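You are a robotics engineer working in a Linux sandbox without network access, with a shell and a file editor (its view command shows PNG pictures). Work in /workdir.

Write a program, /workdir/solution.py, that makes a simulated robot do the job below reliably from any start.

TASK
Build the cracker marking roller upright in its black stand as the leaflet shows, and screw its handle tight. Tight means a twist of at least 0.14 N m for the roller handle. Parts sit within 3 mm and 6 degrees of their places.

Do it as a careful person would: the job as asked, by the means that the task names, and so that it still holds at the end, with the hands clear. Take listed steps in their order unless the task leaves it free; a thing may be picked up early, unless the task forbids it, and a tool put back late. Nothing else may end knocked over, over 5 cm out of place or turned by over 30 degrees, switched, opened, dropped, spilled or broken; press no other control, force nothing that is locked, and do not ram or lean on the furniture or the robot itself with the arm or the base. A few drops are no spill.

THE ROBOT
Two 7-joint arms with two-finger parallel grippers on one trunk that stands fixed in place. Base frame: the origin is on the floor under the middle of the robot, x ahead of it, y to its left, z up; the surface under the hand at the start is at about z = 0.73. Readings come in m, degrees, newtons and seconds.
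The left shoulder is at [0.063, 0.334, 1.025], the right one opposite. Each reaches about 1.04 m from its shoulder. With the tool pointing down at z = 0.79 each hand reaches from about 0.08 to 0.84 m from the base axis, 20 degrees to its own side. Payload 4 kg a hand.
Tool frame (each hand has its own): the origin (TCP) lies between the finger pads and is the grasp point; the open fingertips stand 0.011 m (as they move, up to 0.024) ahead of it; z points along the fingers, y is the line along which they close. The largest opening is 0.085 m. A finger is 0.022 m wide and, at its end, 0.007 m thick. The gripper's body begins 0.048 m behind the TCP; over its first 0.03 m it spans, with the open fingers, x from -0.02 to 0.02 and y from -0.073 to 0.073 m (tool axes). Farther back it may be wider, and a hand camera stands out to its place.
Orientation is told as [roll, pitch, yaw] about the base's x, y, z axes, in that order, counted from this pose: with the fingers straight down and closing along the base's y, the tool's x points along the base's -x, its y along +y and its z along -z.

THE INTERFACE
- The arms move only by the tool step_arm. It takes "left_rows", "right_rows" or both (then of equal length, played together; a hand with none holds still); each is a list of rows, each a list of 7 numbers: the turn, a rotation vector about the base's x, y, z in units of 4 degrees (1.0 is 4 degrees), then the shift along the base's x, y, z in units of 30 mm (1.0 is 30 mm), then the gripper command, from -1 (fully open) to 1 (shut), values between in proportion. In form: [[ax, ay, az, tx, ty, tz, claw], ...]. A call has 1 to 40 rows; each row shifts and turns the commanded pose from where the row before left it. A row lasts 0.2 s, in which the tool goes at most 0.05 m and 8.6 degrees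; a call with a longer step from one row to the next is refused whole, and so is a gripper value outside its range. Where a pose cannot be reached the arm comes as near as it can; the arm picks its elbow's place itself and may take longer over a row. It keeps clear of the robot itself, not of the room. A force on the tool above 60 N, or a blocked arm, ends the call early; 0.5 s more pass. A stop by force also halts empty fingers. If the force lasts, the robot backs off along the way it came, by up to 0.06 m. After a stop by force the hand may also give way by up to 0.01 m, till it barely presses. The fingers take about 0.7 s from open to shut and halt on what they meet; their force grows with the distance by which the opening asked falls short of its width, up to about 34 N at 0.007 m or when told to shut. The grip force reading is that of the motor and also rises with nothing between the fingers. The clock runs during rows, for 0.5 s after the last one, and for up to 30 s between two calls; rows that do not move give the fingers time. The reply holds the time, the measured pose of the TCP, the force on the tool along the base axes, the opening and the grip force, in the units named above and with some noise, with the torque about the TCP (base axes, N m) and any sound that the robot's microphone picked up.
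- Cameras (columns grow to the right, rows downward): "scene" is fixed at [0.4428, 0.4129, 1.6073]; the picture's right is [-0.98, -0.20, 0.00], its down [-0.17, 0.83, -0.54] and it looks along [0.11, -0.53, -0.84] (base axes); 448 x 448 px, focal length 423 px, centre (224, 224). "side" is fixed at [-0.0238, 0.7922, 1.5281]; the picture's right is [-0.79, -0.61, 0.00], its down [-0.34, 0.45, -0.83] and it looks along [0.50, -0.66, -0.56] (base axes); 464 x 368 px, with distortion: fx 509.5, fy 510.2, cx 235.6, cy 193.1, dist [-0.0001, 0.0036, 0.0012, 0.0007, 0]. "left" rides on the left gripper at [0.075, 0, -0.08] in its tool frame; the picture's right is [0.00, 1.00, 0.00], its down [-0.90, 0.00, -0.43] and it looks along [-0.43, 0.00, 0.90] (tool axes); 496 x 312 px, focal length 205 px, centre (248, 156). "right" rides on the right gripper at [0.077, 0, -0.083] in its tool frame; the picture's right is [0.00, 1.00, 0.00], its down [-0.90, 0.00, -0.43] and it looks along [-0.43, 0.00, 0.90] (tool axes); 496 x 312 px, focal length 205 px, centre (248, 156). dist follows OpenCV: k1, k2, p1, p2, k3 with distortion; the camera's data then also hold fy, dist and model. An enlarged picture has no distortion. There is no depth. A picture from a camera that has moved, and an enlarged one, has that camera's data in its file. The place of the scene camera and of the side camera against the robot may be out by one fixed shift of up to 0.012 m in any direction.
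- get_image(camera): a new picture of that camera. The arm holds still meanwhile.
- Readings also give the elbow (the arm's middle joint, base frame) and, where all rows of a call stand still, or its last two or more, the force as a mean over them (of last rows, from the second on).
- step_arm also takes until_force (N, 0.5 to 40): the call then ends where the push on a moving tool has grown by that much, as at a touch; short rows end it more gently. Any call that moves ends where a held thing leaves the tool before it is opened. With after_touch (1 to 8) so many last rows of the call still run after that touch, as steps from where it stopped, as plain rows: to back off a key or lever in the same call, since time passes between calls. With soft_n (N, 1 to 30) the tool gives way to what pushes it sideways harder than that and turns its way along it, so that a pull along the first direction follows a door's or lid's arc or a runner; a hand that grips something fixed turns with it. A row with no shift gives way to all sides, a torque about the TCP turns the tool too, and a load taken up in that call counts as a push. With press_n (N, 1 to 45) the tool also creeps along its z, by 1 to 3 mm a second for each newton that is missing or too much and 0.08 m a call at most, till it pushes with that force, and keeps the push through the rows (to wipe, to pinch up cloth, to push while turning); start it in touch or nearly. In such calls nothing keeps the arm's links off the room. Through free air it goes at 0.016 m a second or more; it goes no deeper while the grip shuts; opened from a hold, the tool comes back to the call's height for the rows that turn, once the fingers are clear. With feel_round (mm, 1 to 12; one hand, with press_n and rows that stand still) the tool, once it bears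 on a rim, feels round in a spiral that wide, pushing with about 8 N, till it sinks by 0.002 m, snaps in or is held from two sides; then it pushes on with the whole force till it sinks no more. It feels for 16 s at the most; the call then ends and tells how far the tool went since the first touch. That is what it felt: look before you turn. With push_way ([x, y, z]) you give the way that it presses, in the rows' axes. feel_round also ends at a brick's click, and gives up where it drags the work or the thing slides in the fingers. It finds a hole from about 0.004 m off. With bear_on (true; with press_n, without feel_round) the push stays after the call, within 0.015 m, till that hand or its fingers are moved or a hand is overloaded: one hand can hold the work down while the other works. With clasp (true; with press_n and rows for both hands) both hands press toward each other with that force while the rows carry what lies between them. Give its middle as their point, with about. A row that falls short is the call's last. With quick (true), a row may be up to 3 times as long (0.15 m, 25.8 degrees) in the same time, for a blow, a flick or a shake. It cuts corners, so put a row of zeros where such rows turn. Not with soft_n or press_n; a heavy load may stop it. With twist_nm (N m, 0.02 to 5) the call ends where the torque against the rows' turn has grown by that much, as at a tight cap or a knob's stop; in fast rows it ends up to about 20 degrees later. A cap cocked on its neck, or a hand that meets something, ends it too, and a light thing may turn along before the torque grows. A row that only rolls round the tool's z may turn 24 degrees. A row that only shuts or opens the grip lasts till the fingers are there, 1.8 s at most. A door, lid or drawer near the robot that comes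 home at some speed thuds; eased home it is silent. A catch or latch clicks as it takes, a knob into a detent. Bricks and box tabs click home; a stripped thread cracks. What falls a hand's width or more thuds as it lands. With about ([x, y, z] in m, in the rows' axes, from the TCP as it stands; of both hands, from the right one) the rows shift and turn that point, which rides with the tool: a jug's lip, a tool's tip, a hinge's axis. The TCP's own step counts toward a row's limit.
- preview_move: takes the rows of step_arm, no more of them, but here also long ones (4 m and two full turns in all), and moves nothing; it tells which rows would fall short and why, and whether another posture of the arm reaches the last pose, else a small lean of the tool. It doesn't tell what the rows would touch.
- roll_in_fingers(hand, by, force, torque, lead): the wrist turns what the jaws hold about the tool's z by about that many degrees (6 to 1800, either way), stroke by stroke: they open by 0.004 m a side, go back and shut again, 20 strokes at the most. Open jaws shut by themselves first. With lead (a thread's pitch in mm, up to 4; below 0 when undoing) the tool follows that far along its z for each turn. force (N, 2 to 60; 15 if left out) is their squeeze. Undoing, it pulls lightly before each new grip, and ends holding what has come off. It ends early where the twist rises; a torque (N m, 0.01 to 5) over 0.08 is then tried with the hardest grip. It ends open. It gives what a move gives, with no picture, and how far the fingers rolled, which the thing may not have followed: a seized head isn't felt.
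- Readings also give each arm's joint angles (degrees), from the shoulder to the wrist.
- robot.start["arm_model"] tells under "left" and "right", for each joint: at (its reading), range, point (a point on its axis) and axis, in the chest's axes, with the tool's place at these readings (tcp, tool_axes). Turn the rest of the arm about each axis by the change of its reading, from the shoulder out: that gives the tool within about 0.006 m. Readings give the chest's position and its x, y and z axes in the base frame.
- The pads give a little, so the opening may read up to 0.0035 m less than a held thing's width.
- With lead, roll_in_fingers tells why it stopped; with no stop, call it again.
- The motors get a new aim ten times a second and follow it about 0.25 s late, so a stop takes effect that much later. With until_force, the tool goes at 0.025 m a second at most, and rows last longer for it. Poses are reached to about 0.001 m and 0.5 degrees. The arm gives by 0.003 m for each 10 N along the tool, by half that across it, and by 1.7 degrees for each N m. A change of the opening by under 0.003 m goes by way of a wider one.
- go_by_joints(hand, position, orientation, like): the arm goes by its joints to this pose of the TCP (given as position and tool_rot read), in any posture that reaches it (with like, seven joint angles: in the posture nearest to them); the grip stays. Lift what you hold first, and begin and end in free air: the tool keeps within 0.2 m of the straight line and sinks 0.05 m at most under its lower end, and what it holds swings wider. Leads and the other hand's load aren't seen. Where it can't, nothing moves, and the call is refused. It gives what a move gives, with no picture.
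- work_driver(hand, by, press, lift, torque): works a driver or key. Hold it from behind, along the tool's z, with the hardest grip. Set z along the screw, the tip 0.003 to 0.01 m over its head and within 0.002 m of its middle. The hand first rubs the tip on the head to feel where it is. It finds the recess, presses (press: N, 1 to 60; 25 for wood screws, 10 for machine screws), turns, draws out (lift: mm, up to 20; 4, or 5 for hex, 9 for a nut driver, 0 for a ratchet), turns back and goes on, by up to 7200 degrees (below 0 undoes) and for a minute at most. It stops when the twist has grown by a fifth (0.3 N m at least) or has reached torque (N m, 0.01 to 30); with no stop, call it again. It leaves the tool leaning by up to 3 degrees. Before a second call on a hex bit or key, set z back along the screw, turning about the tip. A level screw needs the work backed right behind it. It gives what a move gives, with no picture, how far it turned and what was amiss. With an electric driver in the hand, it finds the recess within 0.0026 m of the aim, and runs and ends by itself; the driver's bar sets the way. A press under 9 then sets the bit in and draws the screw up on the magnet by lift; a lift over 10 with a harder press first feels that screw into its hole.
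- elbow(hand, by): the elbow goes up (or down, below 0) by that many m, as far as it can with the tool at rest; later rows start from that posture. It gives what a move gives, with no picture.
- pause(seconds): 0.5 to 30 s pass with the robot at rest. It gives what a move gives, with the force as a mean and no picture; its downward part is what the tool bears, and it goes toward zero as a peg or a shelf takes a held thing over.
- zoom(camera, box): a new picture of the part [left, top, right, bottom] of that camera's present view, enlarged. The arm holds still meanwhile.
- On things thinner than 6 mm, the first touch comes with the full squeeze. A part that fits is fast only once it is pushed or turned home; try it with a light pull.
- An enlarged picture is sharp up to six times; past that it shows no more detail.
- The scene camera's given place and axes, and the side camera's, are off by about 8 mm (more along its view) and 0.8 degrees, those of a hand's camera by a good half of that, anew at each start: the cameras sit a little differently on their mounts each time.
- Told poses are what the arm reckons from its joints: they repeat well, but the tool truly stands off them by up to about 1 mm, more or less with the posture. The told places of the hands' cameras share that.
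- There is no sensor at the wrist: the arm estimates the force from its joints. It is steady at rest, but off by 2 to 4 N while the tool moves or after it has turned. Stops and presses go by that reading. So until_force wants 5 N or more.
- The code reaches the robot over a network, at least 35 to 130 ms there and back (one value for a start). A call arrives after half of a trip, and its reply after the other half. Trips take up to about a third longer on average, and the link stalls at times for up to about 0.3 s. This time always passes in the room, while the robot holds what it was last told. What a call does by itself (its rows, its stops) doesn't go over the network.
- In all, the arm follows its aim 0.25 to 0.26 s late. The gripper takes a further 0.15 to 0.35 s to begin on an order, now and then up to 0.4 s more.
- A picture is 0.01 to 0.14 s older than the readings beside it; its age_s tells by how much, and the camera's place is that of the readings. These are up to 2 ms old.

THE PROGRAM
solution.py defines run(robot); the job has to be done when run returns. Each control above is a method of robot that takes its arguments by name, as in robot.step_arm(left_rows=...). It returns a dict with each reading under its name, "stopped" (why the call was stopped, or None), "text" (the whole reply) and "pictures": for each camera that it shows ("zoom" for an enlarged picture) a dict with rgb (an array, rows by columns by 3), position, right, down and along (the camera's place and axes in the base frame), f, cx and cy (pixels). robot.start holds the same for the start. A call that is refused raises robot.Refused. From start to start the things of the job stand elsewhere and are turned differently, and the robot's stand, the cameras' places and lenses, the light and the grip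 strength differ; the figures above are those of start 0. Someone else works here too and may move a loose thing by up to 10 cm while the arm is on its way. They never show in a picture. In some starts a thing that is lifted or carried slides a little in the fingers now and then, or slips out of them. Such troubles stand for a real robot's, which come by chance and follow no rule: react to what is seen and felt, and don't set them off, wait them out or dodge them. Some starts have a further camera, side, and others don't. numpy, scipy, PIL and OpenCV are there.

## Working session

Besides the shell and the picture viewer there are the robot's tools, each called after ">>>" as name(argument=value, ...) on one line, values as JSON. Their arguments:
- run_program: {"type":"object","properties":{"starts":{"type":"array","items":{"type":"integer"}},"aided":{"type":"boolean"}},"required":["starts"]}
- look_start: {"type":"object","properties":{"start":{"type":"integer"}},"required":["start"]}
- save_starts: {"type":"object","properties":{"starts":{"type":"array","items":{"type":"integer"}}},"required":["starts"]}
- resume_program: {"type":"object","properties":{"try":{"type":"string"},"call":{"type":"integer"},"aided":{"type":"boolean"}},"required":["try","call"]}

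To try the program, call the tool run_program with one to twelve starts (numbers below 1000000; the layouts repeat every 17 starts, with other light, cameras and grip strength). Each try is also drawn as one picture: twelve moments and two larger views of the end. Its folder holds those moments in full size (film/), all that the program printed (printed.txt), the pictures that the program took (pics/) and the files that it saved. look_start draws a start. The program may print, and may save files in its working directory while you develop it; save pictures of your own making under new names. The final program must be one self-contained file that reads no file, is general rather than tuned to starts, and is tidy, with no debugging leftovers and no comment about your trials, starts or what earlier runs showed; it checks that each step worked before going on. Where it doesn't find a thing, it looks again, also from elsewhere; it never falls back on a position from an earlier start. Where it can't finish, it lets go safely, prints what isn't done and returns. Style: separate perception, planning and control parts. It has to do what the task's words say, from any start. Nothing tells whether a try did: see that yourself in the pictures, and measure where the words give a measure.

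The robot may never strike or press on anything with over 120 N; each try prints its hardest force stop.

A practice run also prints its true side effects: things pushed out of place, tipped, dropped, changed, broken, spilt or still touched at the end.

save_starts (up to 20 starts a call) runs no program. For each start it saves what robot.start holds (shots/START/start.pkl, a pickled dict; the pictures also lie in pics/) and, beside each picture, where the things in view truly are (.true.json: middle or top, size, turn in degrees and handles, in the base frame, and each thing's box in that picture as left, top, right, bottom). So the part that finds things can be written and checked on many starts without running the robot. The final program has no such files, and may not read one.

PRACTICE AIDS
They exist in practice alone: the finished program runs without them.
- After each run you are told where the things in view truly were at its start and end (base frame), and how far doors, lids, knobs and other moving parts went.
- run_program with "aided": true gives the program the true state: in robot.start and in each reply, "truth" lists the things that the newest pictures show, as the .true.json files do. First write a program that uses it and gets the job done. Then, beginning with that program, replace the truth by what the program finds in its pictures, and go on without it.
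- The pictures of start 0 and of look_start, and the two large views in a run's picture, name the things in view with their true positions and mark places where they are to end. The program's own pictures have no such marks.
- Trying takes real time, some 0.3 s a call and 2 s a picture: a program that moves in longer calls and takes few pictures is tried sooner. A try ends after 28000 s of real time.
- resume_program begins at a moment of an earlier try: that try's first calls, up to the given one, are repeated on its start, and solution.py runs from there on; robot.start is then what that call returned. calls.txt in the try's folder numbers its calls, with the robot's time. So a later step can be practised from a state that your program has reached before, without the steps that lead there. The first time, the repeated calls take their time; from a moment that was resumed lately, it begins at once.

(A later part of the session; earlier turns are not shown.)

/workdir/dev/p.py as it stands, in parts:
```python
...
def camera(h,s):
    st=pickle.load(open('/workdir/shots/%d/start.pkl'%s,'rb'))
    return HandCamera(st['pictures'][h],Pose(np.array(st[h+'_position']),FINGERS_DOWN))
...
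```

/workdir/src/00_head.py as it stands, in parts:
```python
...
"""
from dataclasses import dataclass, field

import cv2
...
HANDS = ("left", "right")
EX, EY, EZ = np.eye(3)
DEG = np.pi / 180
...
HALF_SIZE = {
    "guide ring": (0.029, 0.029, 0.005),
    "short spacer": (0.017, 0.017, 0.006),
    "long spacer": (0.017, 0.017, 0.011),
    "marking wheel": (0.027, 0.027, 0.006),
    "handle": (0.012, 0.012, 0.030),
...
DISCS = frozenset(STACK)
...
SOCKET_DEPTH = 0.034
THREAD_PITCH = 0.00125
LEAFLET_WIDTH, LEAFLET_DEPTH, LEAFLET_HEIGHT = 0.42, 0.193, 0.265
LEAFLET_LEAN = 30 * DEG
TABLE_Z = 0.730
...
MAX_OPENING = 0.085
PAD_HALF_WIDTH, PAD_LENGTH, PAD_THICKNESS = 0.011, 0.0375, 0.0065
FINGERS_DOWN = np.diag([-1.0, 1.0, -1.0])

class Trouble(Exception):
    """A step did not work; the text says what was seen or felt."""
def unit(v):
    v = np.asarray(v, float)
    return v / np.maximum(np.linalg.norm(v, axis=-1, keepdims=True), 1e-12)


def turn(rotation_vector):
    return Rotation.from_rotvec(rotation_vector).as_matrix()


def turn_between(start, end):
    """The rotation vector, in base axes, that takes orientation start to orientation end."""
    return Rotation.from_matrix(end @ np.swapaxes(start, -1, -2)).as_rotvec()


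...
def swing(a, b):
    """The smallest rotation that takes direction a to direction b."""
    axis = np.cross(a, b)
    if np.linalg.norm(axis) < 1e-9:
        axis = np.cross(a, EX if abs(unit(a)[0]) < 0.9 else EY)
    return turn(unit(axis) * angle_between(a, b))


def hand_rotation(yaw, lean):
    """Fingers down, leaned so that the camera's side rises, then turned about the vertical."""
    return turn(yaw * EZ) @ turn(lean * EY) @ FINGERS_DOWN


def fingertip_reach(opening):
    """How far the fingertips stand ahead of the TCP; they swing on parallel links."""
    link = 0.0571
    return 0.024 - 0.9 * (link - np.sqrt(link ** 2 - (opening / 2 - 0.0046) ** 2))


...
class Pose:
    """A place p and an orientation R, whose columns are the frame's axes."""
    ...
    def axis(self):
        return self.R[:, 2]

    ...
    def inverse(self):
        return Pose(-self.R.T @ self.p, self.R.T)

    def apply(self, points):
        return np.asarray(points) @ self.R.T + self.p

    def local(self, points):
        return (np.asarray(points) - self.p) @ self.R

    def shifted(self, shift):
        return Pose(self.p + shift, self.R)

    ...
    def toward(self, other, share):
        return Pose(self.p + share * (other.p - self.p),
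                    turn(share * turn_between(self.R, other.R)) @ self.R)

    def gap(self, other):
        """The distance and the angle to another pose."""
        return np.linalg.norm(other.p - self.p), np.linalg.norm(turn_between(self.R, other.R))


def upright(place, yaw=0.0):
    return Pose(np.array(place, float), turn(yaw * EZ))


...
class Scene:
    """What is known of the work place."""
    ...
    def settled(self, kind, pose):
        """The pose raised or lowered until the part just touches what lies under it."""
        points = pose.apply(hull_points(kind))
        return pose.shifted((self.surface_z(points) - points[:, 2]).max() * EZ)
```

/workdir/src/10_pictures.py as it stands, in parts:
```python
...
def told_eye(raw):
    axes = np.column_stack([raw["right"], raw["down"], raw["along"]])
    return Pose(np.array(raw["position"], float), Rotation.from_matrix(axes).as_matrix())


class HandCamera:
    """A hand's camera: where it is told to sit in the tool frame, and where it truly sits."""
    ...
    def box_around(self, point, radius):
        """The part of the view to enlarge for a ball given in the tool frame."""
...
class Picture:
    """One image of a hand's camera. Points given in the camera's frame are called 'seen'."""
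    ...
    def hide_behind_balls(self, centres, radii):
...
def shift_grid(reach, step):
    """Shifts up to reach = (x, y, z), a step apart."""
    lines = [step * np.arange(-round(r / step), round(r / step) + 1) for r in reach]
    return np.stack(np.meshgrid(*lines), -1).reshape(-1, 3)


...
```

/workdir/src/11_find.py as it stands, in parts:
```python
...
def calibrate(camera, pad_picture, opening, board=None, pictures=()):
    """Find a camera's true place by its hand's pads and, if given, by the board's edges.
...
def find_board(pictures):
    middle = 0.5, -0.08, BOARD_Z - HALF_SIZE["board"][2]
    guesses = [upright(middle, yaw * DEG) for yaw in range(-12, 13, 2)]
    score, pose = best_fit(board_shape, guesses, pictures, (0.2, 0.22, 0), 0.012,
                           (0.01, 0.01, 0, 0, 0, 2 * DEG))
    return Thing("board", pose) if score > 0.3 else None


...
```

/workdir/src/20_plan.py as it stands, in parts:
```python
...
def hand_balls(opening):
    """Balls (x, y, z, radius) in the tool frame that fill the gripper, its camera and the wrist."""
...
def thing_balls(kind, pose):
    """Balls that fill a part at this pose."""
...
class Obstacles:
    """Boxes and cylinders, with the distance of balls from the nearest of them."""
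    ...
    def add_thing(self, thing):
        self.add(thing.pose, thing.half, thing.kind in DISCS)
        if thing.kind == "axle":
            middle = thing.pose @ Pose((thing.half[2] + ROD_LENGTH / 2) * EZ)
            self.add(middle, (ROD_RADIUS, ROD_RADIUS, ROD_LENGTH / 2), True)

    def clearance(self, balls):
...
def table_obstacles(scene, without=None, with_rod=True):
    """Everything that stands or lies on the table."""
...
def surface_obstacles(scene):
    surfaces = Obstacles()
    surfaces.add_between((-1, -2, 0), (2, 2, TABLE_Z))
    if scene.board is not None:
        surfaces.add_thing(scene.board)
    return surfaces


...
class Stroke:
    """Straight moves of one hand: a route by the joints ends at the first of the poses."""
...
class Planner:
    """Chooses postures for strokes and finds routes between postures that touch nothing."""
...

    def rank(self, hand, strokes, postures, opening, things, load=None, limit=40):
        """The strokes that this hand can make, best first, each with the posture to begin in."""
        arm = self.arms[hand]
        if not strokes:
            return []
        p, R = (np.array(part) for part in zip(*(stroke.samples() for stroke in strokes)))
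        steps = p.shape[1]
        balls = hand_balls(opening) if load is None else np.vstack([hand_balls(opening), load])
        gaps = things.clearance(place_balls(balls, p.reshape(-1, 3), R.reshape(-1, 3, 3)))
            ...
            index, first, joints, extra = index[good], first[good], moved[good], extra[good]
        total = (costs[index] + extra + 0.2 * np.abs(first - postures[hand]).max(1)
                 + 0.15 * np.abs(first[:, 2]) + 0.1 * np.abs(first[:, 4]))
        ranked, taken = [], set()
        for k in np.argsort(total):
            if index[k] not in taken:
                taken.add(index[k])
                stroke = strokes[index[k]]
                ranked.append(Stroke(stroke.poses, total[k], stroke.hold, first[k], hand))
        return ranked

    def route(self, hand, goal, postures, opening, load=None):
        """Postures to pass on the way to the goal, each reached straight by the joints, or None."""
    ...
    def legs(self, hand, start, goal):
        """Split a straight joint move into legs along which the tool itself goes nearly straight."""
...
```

View /tmp/m.png

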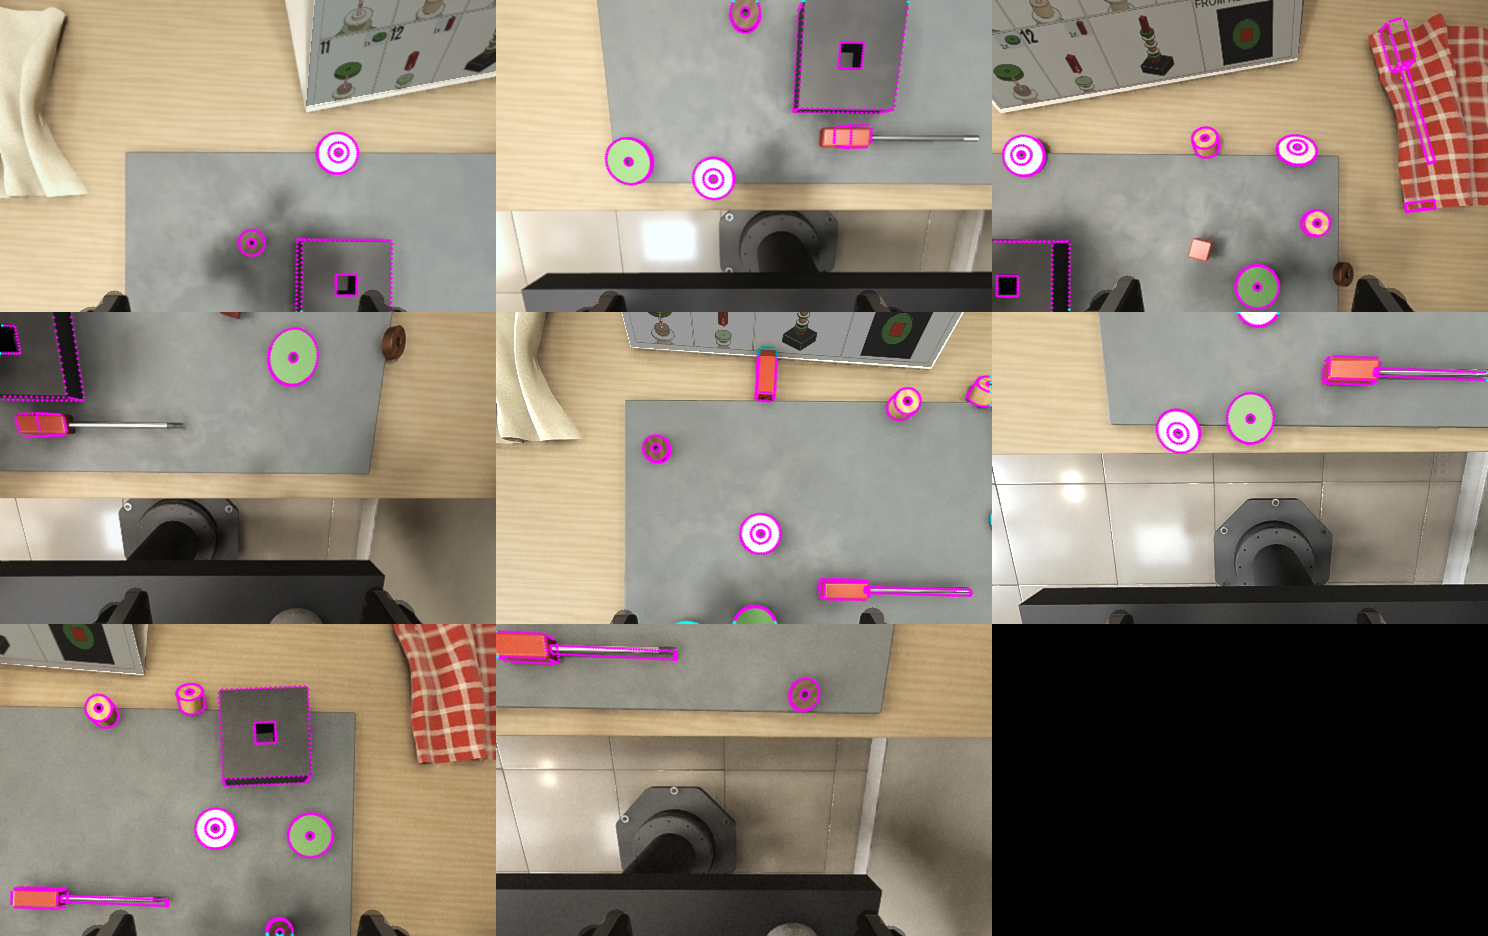

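```bash
cd /workdir; cat > src/21_strokes.py <<'E'
# How far the hand may lean against a part's axis: when the part is to be mounted from that
# hold, and when it is only to be set down elsewhere.
MOUNT_LEANS = {"axle": (70, 62, 78), "handle": (0,), **dict.fromkeys(DISCS, (30, 10, 42, 50, 56))}
CARRY_LEANS = {"axle": (90, 70, 110, -90, -70, -110, 50, 130),
               "handle": (0, 180, *range(-135, -29, 15), *range(30, 136, 15)),
               **dict.fromkeys(DISCS, (0, 20, -20, 40, -40, 60, 80))}
HOVER = 0.06          # above a grasp, where the hand takes a close look
PAD_CLEARANCE = 0.0012


def grip_width(kind):
    return 2 * HALF_SIZE[kind][0]


def pad_outline(width, opening):
    """Points round the ends of both pads, shut on this width and open, in the tool frame."""
    tip = fingertip_reach(width)
    outline = [(x, 0) for x in np.linspace(-1, 1, 7)] + [(x, back) for x in (-1, 1) for back in (0.005, 0.01, 0.02)]
    return np.array([(x * PAD_HALF_WIDTH, side * y, tip - back) for x, back in outline for side in (-1, 1)
                     for y in (width / 2, opening / 2 + PAD_THICKNESS)])


def hand_on_part(kind, lean):
    """The tool's pose in the frame of a part that it holds with this lean against the part's axis."""
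    R, tip = hand_rotation(0, lean), fingertip_reach(grip_width(kind))
    if kind not in DISCS:
        height, depth = (0.019, 0.007) if kind == "axle" else (0.03 * np.cos(lean) ** 3 * 0.6, 0.009)
        depth += 0.004 * (kind == "handle") * np.cos(lean) ** 8
        return Pose(height * EZ - R @ ((tip - depth) * EZ), R)
    # The pads' lowest corner stays just above the disc's underside, and their cut with the
    # disc's middle plane is centred on its axis.
    bite, slope = min(HALF_SIZE[kind][2] - 0.0015, 0.008), max(np.tan(abs(lean)), 1e-3)
    near, far = -bite * slope, min(bite / slope, 2 * PAD_HALF_WIDTH / np.cos(lean) - bite * slope)
    side = 1 if lean >= 0 else -1
    corner = np.array([side * (near + far) / 2, 0, -bite])
    return Pose(corner - R @ (-side * PAD_HALF_WIDTH, 0, tip), R)


def body_clears(obstacles, pose, opening):
    """Whether the hand behind its pads keeps off these obstacles."""
    balls = hand_balls(opening)
    balls = balls[balls[:, 2] < fingertip_reach(opening) - 0.04]
    return obstacles.clearance(np.c_[pose.apply(balls[:, :3]), balls[:, 3]]) > 0.005


def grasp_strokes(thing, leans, opening, scene):
    """Ways down onto a part; leans maps each lean in degrees to its cost."""
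    kind, surfaces, itself = thing.kind, surface_obstacles(scene), Obstacles()
    itself.add_thing(thing)
    if kind in DISCS:
        frames = [Pose(thing.pose.p, swing(EZ, side * thing.pose.axis)) for side in (1, -1)
                  if side * thing.pose.axis[2] > -0.3]
        downhill = np.arctan2(thing.pose.axis[1], thing.pose.axis[0]) if thing.tilt > 5 * DEG else 0
        yaws = downhill + np.arange(0, 360, 15) * DEG
        lifts = np.arange(0, 0.0021 if kind == "marking wheel" else 0.0036, 0.0005)
    else:
        frames, yaws, lifts = [thing.pose], np.arange(4) * 90 * DEG, np.arange(0, 0.0061, 0.0005)
    outline, strokes = pad_outline(grip_width(kind), opening), []
    for frame, yaw, lean in product(frames, yaws, leans):
        part = frame @ upright((0, 0, 0), yaw)
        grasp = part @ hand_on_part(kind, lean * DEG)
        askew = abs(grasp.R[2, 1])
        if askew > 0.35 or grasp.axis[2] > -0.35:
            continue
        points = np.pad(grasp.apply(outline) + lifts[:, None, None] * EZ, ((0, 0), (0, 0), (0, 1)))
        enough = lifts[surfaces.clearance(points) > PAD_CLEARANCE]
        if len(enough) and body_clears(surfaces, grasp, opening) and body_clears(itself, grasp, opening):
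            grasp = grasp.shifted(enough[0] * EZ)
            cost = leans[lean] + 250 * enough[0] + 3 * askew
            strokes.append(Stroke([grasp.shifted(HOVER * EZ), grasp], cost, grasp.inverse() @ part))
    return strokes


def seat_of(kind, scene):
    """Where a part's middle is when it meets the rod's tip or the socket's rim, and when it is home."""
    half = HALF_SIZE[kind][2] * EZ
    if kind == "axle":
        return scene.stand.pose.p + scene.stand.half[2] * EZ + half, scene.shoulder - half
    if kind == "handle":
        return scene.tip + half, scene.tip + half - HANDLE_LEAD_IN * EZ
    return scene.tip + half, scene.shoulder + scene.stack_height * EZ + half


def tool_for(kind, hold, place, near, scene):
    """The tool's pose, turned least from orientation near, that sets the held part upright at a place."""
    R = swing(near @ hold.axis, EZ) @ near
    if kind == "axle":
        across = scene.stand.pose.R.T @ R @ hold.R[:, 0]
        R = turn(-((np.arctan2(across[1], across[0]) + np.pi / 4) % (np.pi / 2) - np.pi / 4) * EZ) @ R
    return Pose(place - R @ hold.p, R)


def backward(pose):
    """The level direction from a hand's camera toward its fingers' other side."""
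    return -unit(np.cross(pose.R[:, 1], EZ)) * np.sign(np.cross(pose.R[:, 1], EZ) @ (pose.R[:, 0] + 0.5 * pose.axis))


def mount_strokes(kind, hold, scene):
    """Ways to mount a held part: a view of its seat, the way down, and the way back."""
    meets, home = seat_of(kind, scene)
    strokes = []
    for yaw in np.arange(0, 360, 90 if kind == "axle" else 15) * DEG:
        near = scene.stand.pose.R @ turn(yaw * EZ) @ hold.R.T
        above = tool_for(kind, hold, meets + 0.015 * EZ, near, scene)
        down = tool_for(kind, hold, home + 0.008 * EZ, near, scene)
        back = {"axle": 0.05, "handle": 0.045}.get(kind, 0.07)
        poses = [above.shifted(back * backward(above) + 0.005 * EZ), above, down]
        if kind == "handle":
            poses += [down.turned(turn(-share * SCREW_STROKE * EZ), home) for share in (0.5, 1)]
        else:
            poses += [down.shifted(-WITHDRAW * down.axis)]
        strokes.append(Stroke(poses, 0, hold))
    return strokes


def free_spots(scene, without, near):
    """A few roomy places on the board, near a given place."""
    spots = scene.board.pose.apply(shift_grid((0.1, 0.3, 0), 0.02) + 0.012 * EZ)
    room = table_obstacles(scene, without).clearance(np.pad(spots, ((0, 0), (0, 1)))[:, None])
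    costs = np.linalg.norm((spots - near)[:, :2], axis=1) + 4 * np.maximum(0, 0.09 - room)
    chosen = []
    for k in np.argsort(costs):
        if room[k] > 0.04 and all(np.linalg.norm(spots[k] - other) > 0.07 for other in chosen):
            chosen.append(spots[k])
    return chosen[:3]


def set_down_strokes(kind, hold, spots, opening, scene):
    """Ways to set a held part down: discs flat, the axle lying, the handle standing if it can."""
    lying = [turn(90 * DEG * EY) @ turn(roll * DEG * EZ) for roll in range(0, 360, 90)]
    stances = [(np.eye(3), 0)] * (kind != "axle") + [(R, 3) for R in lying if kind not in DISCS]
    stances += [(turn(np.pi * EX), 0)] * (kind in DISCS)
    surfaces, strokes = surface_obstacles(scene), []
    for (rank, spot), (stance, cost) in product(enumerate(spots), stances):
        down = scene.settled(kind, Pose(spot, stance)) @ hold.inverse()
        if down.axis[2] > -0.3 or not body_clears(surfaces, down, opening):
            continue
        for yaw in np.arange(0, 360, 20) * DEG:
            turned = down.turned(turn(yaw * EZ), spot)
            hole_toward_robot = max(0.0, (turned @ hold).axis[0] + 0.7) * (kind == "handle" and cost > 0)
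            strokes.append(Stroke([turned.shifted(HOVER * EZ), turned], cost + 0.4 * rank + hole_toward_robot, hold))
    return strokes


def station_strokes(place, yaw, camera_place):
    """Poses in which the camera looks about straight down from about this place."""
    strokes = []
    for shift, lean, turned in product(shift_grid((0.03, 0.03, 0.03), 0.03), (25, 20), (0, -12, 12)):
        R = hand_rotation(yaw + turned * DEG, lean * DEG)
        cost = 12 * np.abs(shift).sum() + 0.05 * (25 - lean) + 0.03 * abs(turned)
        strokes.append(Stroke([Pose(place + shift - R @ camera_place, R)], cost))
    return strokes


def parking_strokes(hand):
    """Poses at the hand's own side of the table, out of the other arm's way."""
    side = 1 if hand == "left" else -1
    return [Stroke([Pose(np.array([x, side * y, 1.0]), hand_rotation(yaw * DEG, lean * DEG))], x - 6 * y)
            for x, y, yaw, lean in product((0.34, 0.42, 0.5), (0.36, 0.43, 0.5), (150, 180, 210), (0, 20, 40))]


E
python3 - <<'E'
s=open('/workdir/src/00_head.py').read()
s=s.replace("from dataclasses import dataclass, field\n","from dataclasses import dataclass, field, replace\nfrom itertools import product\n")
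s=s.replace("THREAD_PITCH = 0.00125\n","THREAD_PITCH = 0.00125\nHANDLE_LEAD_IN = 0.010    # how far the handle slides onto the rod before the thread takes\n")
s=s.replace("FINGERS_DOWN = np.diag","WITHDRAW = 0.06\nSCREW_STROKE = 180 * DEG\nFINGERS_DOWN = np.diag")
open('/workdir/src/00_head.py','w').write(s)
s=open('/workdir/src/20_plan.py').read()
s=s.replace("ranked.append(Stroke(stroke.poses, total[k], stroke.hold, first[k], hand))","ranked.append(replace(stroke, cost=total[k], joints=first[k], hand=hand))")
s=s.replace("load=None, limit=40)","load=None, limit=80)")
open('/workdir/src/20_plan.py','w').write(s)
E
cat > src/30_control.py <<'E'
# ======================================================================================
# Control
# ======================================================================================

class Hand:
    """One arm with its gripper and camera: the robot's calls in metres and radians."""

    ROW_SHIFT, ROW_TURN, ROW_SECONDS, MAX_ROWS = 0.03, 4 * DEG, 0.2, 40

    def __init__(self, robot, name, readings):
        self.robot, self.name, self.readings = robot, name, readings
        self.claw = -1.0
        self.camera = HandCamera(robot.start["pictures"][name], self.pose)
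        self.held = None    # the part in the fingers, posed in the tool frame

    def _reading(self, what):
        return np.array(self.readings[f"{self.name}_{what}"], float)

    @property
    def pose(self):
        R = Rotation.from_euler("xyz", self._reading("tool_rot"), degrees=True).as_matrix()
        return Pose(self._reading("position"), R @ FINGERS_DOWN)

    @property
    def joints(self):
        return np.radians(self._reading("joint angles"))

    @property
    def opening(self):
        return float(self._reading("width"))

    @property
    def load(self):
        """Balls that fill the held part, in the tool frame."""
        return None if self.held is None else thing_balls(self.held.kind, self.held.pose)

    def _call(self, control, **arguments):
        reply = getattr(self.robot, control)(**arguments)
        self.readings.update(reply)
        stopped = reply["stopped"]
        if self.held is not None and self.opening < grip_width(self.held.kind) - 0.008:
            kind, self.held = self.held.kind, None
            raise Trouble(f"the {kind} has left the fingers")
        return stopped

    def follow(self, poses, settle=2, **options):
        """Pass these poses, one to a row, and come to rest; gives why it was stopped, or None."""
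        poses = [self.pose, *poses]
        steps = [(turn_between(a.R, b.R) / self.ROW_TURN, (b.p - a.p) / self.ROW_SHIFT)
                 for a, b in zip(poses, poses[1:])] + [(np.zeros(3), np.zeros(3))] * settle
        rows = [[*map(float, rotation), *map(float, shift), self.claw] for rotation, shift in steps]
        for first in range(0, len(rows), self.MAX_ROWS):
            part = {f"{self.name}_rows": rows[first:first + self.MAX_ROWS]}
            stopped = self._call("step_arm", **part, **options)
            if stopped:
                return stopped
        return None

    def move(self, goal, speed=0.08, **options):
        """Go straight to a pose; gives why the move was stopped, or None."""
        start = self.pose
        distance, angle = start.gap(goal)
        count = int(np.ceil(max(distance / (speed * self.ROW_SECONDS), angle / (6 * DEG), 1)))
        return self.follow([start.toward(goal, (k + 1) / count) for k in range(count)], **options)

    def reach(self, goal, speed=0.08, within=0.003):
        """Go straight to a pose through free air, and make sure of having got there."""
        for _ in range(3):
            stopped = self.move(goal, speed)
            if stopped or self.pose.gap(goal)[0] < within:
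                break
        if self.pose.gap(goal)[0] > within + 0.003:
            raise Trouble(f"the {self.name} hand fell short of its aim ({stopped})")

    def feel(self, goal, force=6.0, speed=0.025):
        """Go straight toward a pose until something is touched; gives the way that is left."""
        self.move(goal, speed, until_force=force)
        return self.pose.gap(goal)[0]

    def rest(self, rows=2):
        self.follow([], rows)

    def set_opening(self, opening):
        """Open or shut the fingers and wait for them; what they open from is no longer held."""
        if opening > self.opening + 0.002:
            self.held = None
        self.claw = float(np.clip(1 - 2 * opening / MAX_OPENING, -1, 1))
        self.rest(3)

    def torque_at_rest(self):
        """The mean torque about the vertical while the arm stands still."""
        torques = []
        for _ in range(4):
            self.rest(1)
            torques.append(self._reading("torque")[2])
        return float(np.mean(torques))

    def go_by_joints(self, goal, joints):
        """Go to a pose in the posture nearest to these joints."""
        angles = Rotation.from_matrix(goal.R @ FINGERS_DOWN).as_euler("xyz", degrees=True)
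        try:
            stopped = self._call("go_by_joints", hand=self.name, position=goal.p.tolist(),
                                 orientation=angles.tolist(), like=np.degrees(joints).tolist())
        except self.robot.Refused as refusal:
            stopped = f"refused: {refusal}"
        if stopped:
            raise Trouble(f"the {self.name} arm did not get there ({stopped})")

    def look(self, box, through_hand=False):
        """The part [left, top, right, bottom] of the camera's view, enlarged."""
        raw = self.robot.zoom(camera=self.name, box=[int(v) for v in box])["pictures"]["zoom"]
        picture = Picture(raw, self.camera, self.pose.p)
        if not through_hand:
            balls = hand_balls(self.opening)
            picture.hide_behind_balls(picture.tool.apply(balls[:, :3]), balls[:, 3])
        return picture

    def look_at(self, place, radius):
        """An enlarged picture of a ball in the room, with whatever the held part hides left out."""
        picture = self.look(self.camera.box_around(self.pose.local(place), radius))
        if self.held is not None:
            picture.hide_behind_balls(picture.tool.apply(self.load[:, :3]), self.load[:, 3] + 0.003)
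        return picture


E
cat > /tmp/main.py <<'E'
import pickle
def run(robot):
    scene=Scene(); pl=Planner(robot.start,scene); rd=dict(robot.start)
    H={h:Hand(robot,h,rd) for h in HANDS}
    post=lambda:{h:H[h].joints for h in HANDS}
    def goto(h,strokes):
        for s in pl.rank(h,strokes,post(),0.085,Obstacles())[:3]:
            r=pl.route(h,s.joints,post(),0.085)
            if r is None: print('no route'); continue
            for q in r:
                for l in pl.legs(h,H[h].joints,q): H[h].go_by_joints(pl.arms[h].pose(l),l)
            H[h].rest(); return s
        print('FAIL',h)
    data={}
    goto('left',parking_strokes('left')); out=[]
    for h,y,yaw,side in (('right',-0.28,90,-1),('left',0.13,270,1)):
        s=goto(h,station_strokes(np.array([0.5,y,1.16]),np.pi,H[h].camera.mount.p)); out.append(round(s.cost,1))
        pad=H[h].look([128,175,368,290],True); ok=calibrate(H[h].camera,pad,H[h].opening)
        A=H[h].look([83,0,413,207]); m1=(H[h].pose.inverse()@told_eye(robot.get_image(camera=h)['pictures'][h])).p
        if scene.board is None: scene.board=find_board([A])
        s=goto(h,station_strokes(np.r_[scene.board.pose.p[:2]+[0,side*0.07],1.19],yaw*DEG,H[h].camera.mount.p)); out.append(round(s.cost,1))
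        B=H[h].look([83,0,413,207]); m2=(H[h].pose.inverse()@told_eye(robot.get_image(camera=h)['pictures'][h])).p
        data[h]=(pad,A,B); print(ok,[(m*1000).round(1) for m in (H[h].camera.told_mount.p,m1,m2)])
        s=goto(h,parking_strokes(h)); out.append(s.poses[0].p)
    print(out)
    for h in HANDS:
        for p in data[h]: p._directions={}
    pickle.dump({h:[dict(p.__dict__,camera=None,tool=(p.tool.p,p.tool.R),log=None,colour=None,rgb=p.rgb.astype(np.uint8)) for p in data[h]]+[(H[h].camera.told_mount.p,H[h].camera.told_mount.R)] for h in HANDS},open('survey.pkl','wb'))
E
cat src/*.py /tmp/main.py > solution.py
```

```text
(no output)
```

>>> run_program(starts=[22,19,26,31])

```text
start 22: the program ran to its end; ended at 51 s after 26 calls; force stops 0; side effects: none; picture: runs/018_start22/film.png
truly, at the start (base frame, m): roller stand middle [0.686, 0.038, 0.76], turned 75.0 degrees; roller axle middle [0.482, -0.058, 0.752], turned 102.0 degrees; guide ring middle [0.672, -0.152, 0.745], turned 31.0 degrees; short spacer middle [0.559, 0.059, 0.746], turned 84.0 degrees; marking wheel middle [0.423, 0.132, 0.746], turned -47.0 degrees; long spacer middle [0.59, -0.405, 0.751], turned 24.0 degrees; marking wheel middle [0.552, -0.26, 0.746], turned 62.0 degrees; long spacer middle [0.754, 0.243, 0.746], turned -69.0 degrees; marking wheel middle [0.668, 0.218, 0.746], turned -24.0 degrees; short spacer middle [0.418, -0.322, 0.744], turned 117.0 degrees; guide ring middle [0.413, 0.257, 0.743], turned 53.0 degrees; roller handle middle [0.613, -0.222, 0.77], turned -177.0 degrees; grey prep board middle [0.582, -0.048, 0.735], turned -90.0 degrees
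truly, at the end (base frame, m): roller stand middle [0.686, 0.038, 0.76], turned 75.0 degrees; roller axle middle [0.482, -0.058, 0.752], turned 102.0 degrees; guide ring middle [0.672, -0.152, 0.745], turned 31.0 degrees; short spacer middle [0.559, 0.059, 0.746], turned 84.0 degrees; marking wheel middle [0.423, 0.132, 0.746], turned -47.0 degrees; long spacer middle [0.59, -0.405, 0.751], turned 24.0 degrees; marking wheel middle [0.552, -0.26, 0.746], turned 62.0 degrees; long spacer middle [0.754, 0.243, 0.746], turned -69.0 degrees; marking wheel middle [0.668, 0.218, 0.746], turned -24.0 degrees; short spacer middle [0.418, -0.322, 0.744], turned 117.0 degrees; guide ring middle [0.413, 0.257, 0.743], turned 53.0 degrees; roller handle middle [0.613, -0.222, 0.77], turned -177.0 degrees
True [array([ 78.2,  -0.3, -83. ]), array([ 75.6,   0.2, -83.5]), array([ 76.8,   1.6, -82.9])]
True [array([ 76.8,  -0.2, -83.8]), array([ 77.3,   0.1, -83.9]), array([ 77.2,  -0.1, -83.7])]
[np.float64(0.6), np.float64(1.8), array([ 0.42, -0.43,  1.  ]), np.float64(0.5), np.float64(2.9), array([0.34, 0.5 , 1.  ])]

start 19: the program crashed; ended at 27 s after 12 calls; force stops 0; side effects: none; picture: runs/018_start19/film.png
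truly, at the start (base frame, m): roller stand middle [0.464, 0.01, 0.76], turned -91.0 degrees; roller axle middle [0.378, -0.069, 0.752], turned 88.0 degrees; guide ring middle [0.453, -0.304, 0.745], turned -46.0 degrees; short spacer middle [0.515, 0.126, 0.746], turned 10.0 degrees; marking wheel middle [0.327, 0.169, 0.746], turned 28.0 degrees; long spacer middle [0.54, -0.383, 0.751], turned -72.0 degrees; marking wheel middle [0.641, -0.36, 0.744], turned -115.0 degrees; long spacer middle [0.65, -0.235, 0.746], turned 166.0 degrees; marking wheel middle [0.634, 0.011, 0.746], turned -145.0 degrees; short spacer middle [0.469, -0.424, 0.744], turned -169.0 degrees; guide ring middle [0.35, 0.279, 0.745], turned -151.0 degrees; roller handle middle [0.507, -0.232, 0.77], turned 165.0 degrees; grey prep board middle [0.478, -0.059, 0.735], turned -90.0 degrees; red cloth middle [0.689, -0.564, 0.735], its own corners [[0.824, -0.494, 0.731], [0.817, -0.639, 0.731], [0.567, -0.665, 0.731], [0.559, -0.528, 0.731]], 56% lying open; leaflet middle [0.827, -0.138, 0.863], turned -80.0 degrees
truly, at the end (base frame, m): roller stand middle [0.464, 0.01, 0.76], turned -91.0 degrees; roller axle middle [0.378, -0.069, 0.752], turned 88.0 degrees; guide ring middle [0.453, -0.304, 0.745], turned -46.0 degrees; short spacer middle [0.515, 0.126, 0.746], turned 10.0 degrees; marking wheel middle [0.327, 0.169, 0.746], turned 28.0 degrees; long spacer middle [0.54, -0.383, 0.751], turned -72.0 degrees; marking wheel middle [0.641, -0.36, 0.744], turned -115.0 degrees; long spacer middle [0.65, -0.235, 0.746], turned 166.0 degrees; marking wheel middle [0.634, 0.011, 0.746], turned -145.0 degrees; short spacer middle [0.469, -0.424, 0.744], turned -169.0 degrees; guide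 ring middle [0.35, 0.279, 0.745], turned -151.0 degrees; roller handle middle [0.507, -0.232, 0.77], turned 165.0 degrees; red cloth middle [0.689, -0.564, 0.735], its own corners [[0.824, -0.494, 0.731], [0.817, -0.639, 0.731], [0.567, -0.665, 0.731], [0.559, -0.528, 0.731]], 56% lying open
True [array([ 75.7,   0.8, -83. ]), array([ 78. ,  -0.7, -82.5]), array([ 76.4,  -1.1, -83. ])]
Traceback (most recent call last):
  File "solution.py", line 1452, in run
    s=goto(h,parking_strokes(h)); out.append(s.poses[0].p)
  File "solution.py", line 1439, in goto
    for l in pl.legs(h,H[h].joints,q): H[h].go_by_joints(pl.arms[h].pose(l),l)
                                       ~~~~~~~~~~~~~~~~~^^^^^^^^^^^^^^^^^^^^^^
  File "solution.py", line 1410, in go_by_joints
    raise Trouble(f"the {self.name} arm did not get there ({stopped})")
<run_path>.Trouble: the right arm did not get there (stopped (right hand): the arm was blocked; the commanded pose is now the measured one)

start 26: the program crashed; ended at 39 s after 20 calls; force stops 0; side effects: none; picture: runs/018_start26/film.png
truly, at the start (base frame, m): roller stand middle [0.509, -0.208, 0.76], turned -42.0 degrees; roller axle middle [0.378, -0.184, 0.752], turned 93.0 degrees; guide ring middle [0.504, -0.499, 0.745], turned 88.0 degrees; short spacer middle [0.306, 0.069, 0.741], turned 25.0 degrees; marking wheel middle [0.489, 0.018, 0.746], turned -167.0 degrees; long spacer middle [0.627, -0.116, 0.751], turned -114.0 degrees; marking wheel middle [0.506, -0.35, 0.746], turned -162.0 degrees; long spacer middle [0.307, -0.034, 0.747], turned 177.0 degrees; marking wheel middle [0.559, 0.169, 0.746], turned -32.0 degrees; short spacer middle [0.327, -0.386, 0.746], turned 125.0 degrees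; guide ring middle [0.582, -0.012, 0.745], turned 176.0 degrees; roller handle middle [0.598, -0.503, 0.77], turned 166.0 degrees; grey prep board middle [0.478, -0.175, 0.735], turned -91.0 degrees; leaflet middle [0.833, -0.172, 0.863], turned -91.0 degrees
truly, at the end (base frame, m): roller stand middle [0.509, -0.208, 0.76], turned -42.0 degrees; roller axle middle [0.378, -0.184, 0.752], turned 93.0 degrees; guide ring middle [0.504, -0.499, 0.745], turned 88.0 degrees; short spacer middle [0.306, 0.069, 0.741], turned 25.0 degrees; marking wheel middle [0.489, 0.018, 0.746], turned -167.0 degrees; long spacer middle [0.627, -0.116, 0.751], turned -114.0 degrees; marking wheel middle [0.506, -0.35, 0.746], turned -162.0 degrees; long spacer middle [0.307, -0.034, 0.747], turned 177.0 degrees; marking wheel middle [0.559, 0.169, 0.746], turned -32.0 degrees; short spacer middle [0.327, -0.386, 0.746], turned 125.0 degrees; guide ring middle [0.582, -0.012, 0.745], turned 176.0 degrees; roller handle middle [0.598, -0.503, 0.77], turned 166.0 degrees; red cloth middle [0.69, -0.664, 0.735], its own corners [[0.825, -0.593, 0.731], [0.818, -0.739, 0.731], [0.567, -0.764, 0.731], [0.56, -0.628, 0.731]], 56% lying open; grey prep board middle [0.478, -0.175, 0.735], turned -91.0 degrees
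True [array([ 78.1,  -0.1, -83.3]), array([ 75.6,  -0.1, -83.7]), array([ 77. ,   1.5, -83.2])]
FAIL left
Traceback (most recent call last):
  File "solution.py", line 1449, in run
    s=goto(h,station_strokes(np.r_[scene.board.pose.p[:2]+[0,side*0.07],1.19],yaw*DEG,H[h].camera.mount.p)); out.append(round(s.cost,1))
                                                                                                                              ^^^^^^
AttributeError: 'NoneType' object has no attribute 'cost'

start 31: the program crashed; ended at 40 s after 19 calls; force stops 0; side effects: none; picture: runs/018_start31/film.png
truly, at the start (base frame, m): roller stand middle [0.513, -0.012, 0.76], turned -88.0 degrees; roller axle middle [0.283, -0.123, 0.752], turned 104.0 degrees; guide ring middle [0.351, -0.484, 0.742], turned -108.0 degrees; short spacer middle [0.317, 0.03, 0.746], turned -110.0 degrees; marking wheel middle [0.497, 0.099, 0.746], turned 14.0 degrees; long spacer middle [0.209, -0.059, 0.746], turned 163.0 degrees; marking wheel middle [0.533, -0.178, 0.746], turned -166.0 degrees; long spacer middle [0.216, 0.088, 0.747], turned -123.0 degrees; marking wheel middle [0.382, -0.118, 0.746], turned 68.0 degrees; short spacer middle [0.381, -0.024, 0.746], turned -41.0 degrees; guide ring middle [0.509, 0.218, 0.745], turned 133.0 degrees; roller handle middle [0.309, -0.413, 0.77], turned -22.0 degrees; grey prep board middle [0.383, -0.115, 0.735], turned -91.0 degrees; cream cloth middle [0.607, 0.4, 0.739], its own corners [[0.484, 0.305, 0.731], [0.491, 0.456, 0.731], [0.729, 0.501, 0.731], [0.728, 0.34, 0.731]], 43% lying open; leaflet middle [0.726, -0.175, 0.863], turned -77.0 degrees
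truly, at the end (base frame, m): roller stand middle [0.513, -0.012, 0.76], turned -88.0 degrees; roller axle middle [0.283, -0.123, 0.752], turned 104.0 degrees; guide ring middle [0.351, -0.484, 0.742], turned -108.0 degrees; short spacer middle [0.317, 0.03, 0.746], turned -110.0 degrees; marking wheel middle [0.497, 0.099, 0.746], turned 14.0 degrees; long spacer middle [0.209, -0.059, 0.746], turned 163.0 degrees; marking wheel middle [0.533, -0.178, 0.746], turned -166.0 degrees; long spacer middle [0.216, 0.088, 0.747], turned -123.0 degrees; marking wheel middle [0.382, -0.118, 0.746], turned 68.0 degrees; short spacer middle [0.381, -0.024, 0.746], turned -41.0 degrees; guide ring middle [0.509, 0.218, 0.745], turned 133.0 degrees; roller handle middle [0.309, -0.413, 0.77], turned -22.0 degrees; red cloth middle [0.59, -0.614, 0.735], its own corners [[0.725, -0.543, 0.731], [0.718, -0.689, 0.731], [0.467, -0.714, 0.731], [0.46, -0.578, 0.731]], 56% lying open; grey prep board middle [0.383, -0.115, 0.735], turned -91.0 degrees; cream cloth middle [0.607, 0.4, 0.739], its own corners [[0.484, 0.305, 0.731], [0.491, 0.456, 0.731], [0.729, 0.501, 0.731], [0.728, 0.34, 0.731]], 43% lying open
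True [array([ 75.8,   0.6, -82.5]), array([ 77.3,  -0.8, -82.5]), array([ 75.9,  -0.6, -83.4])]
FAIL left
Traceback (most recent call last):
  File "solution.py", line 1449, in run
    s=goto(h,station_strokes(np.r_[scene.board.pose.p[:2]+[0,side*0.07],1.19],yaw*DEG,H[h].camera.mount.p)); out.append(round(s.cost,1))
                                                                                                                              ^^^^^^
AttributeError: 'NoneType' object has no attribute 'cost'
```

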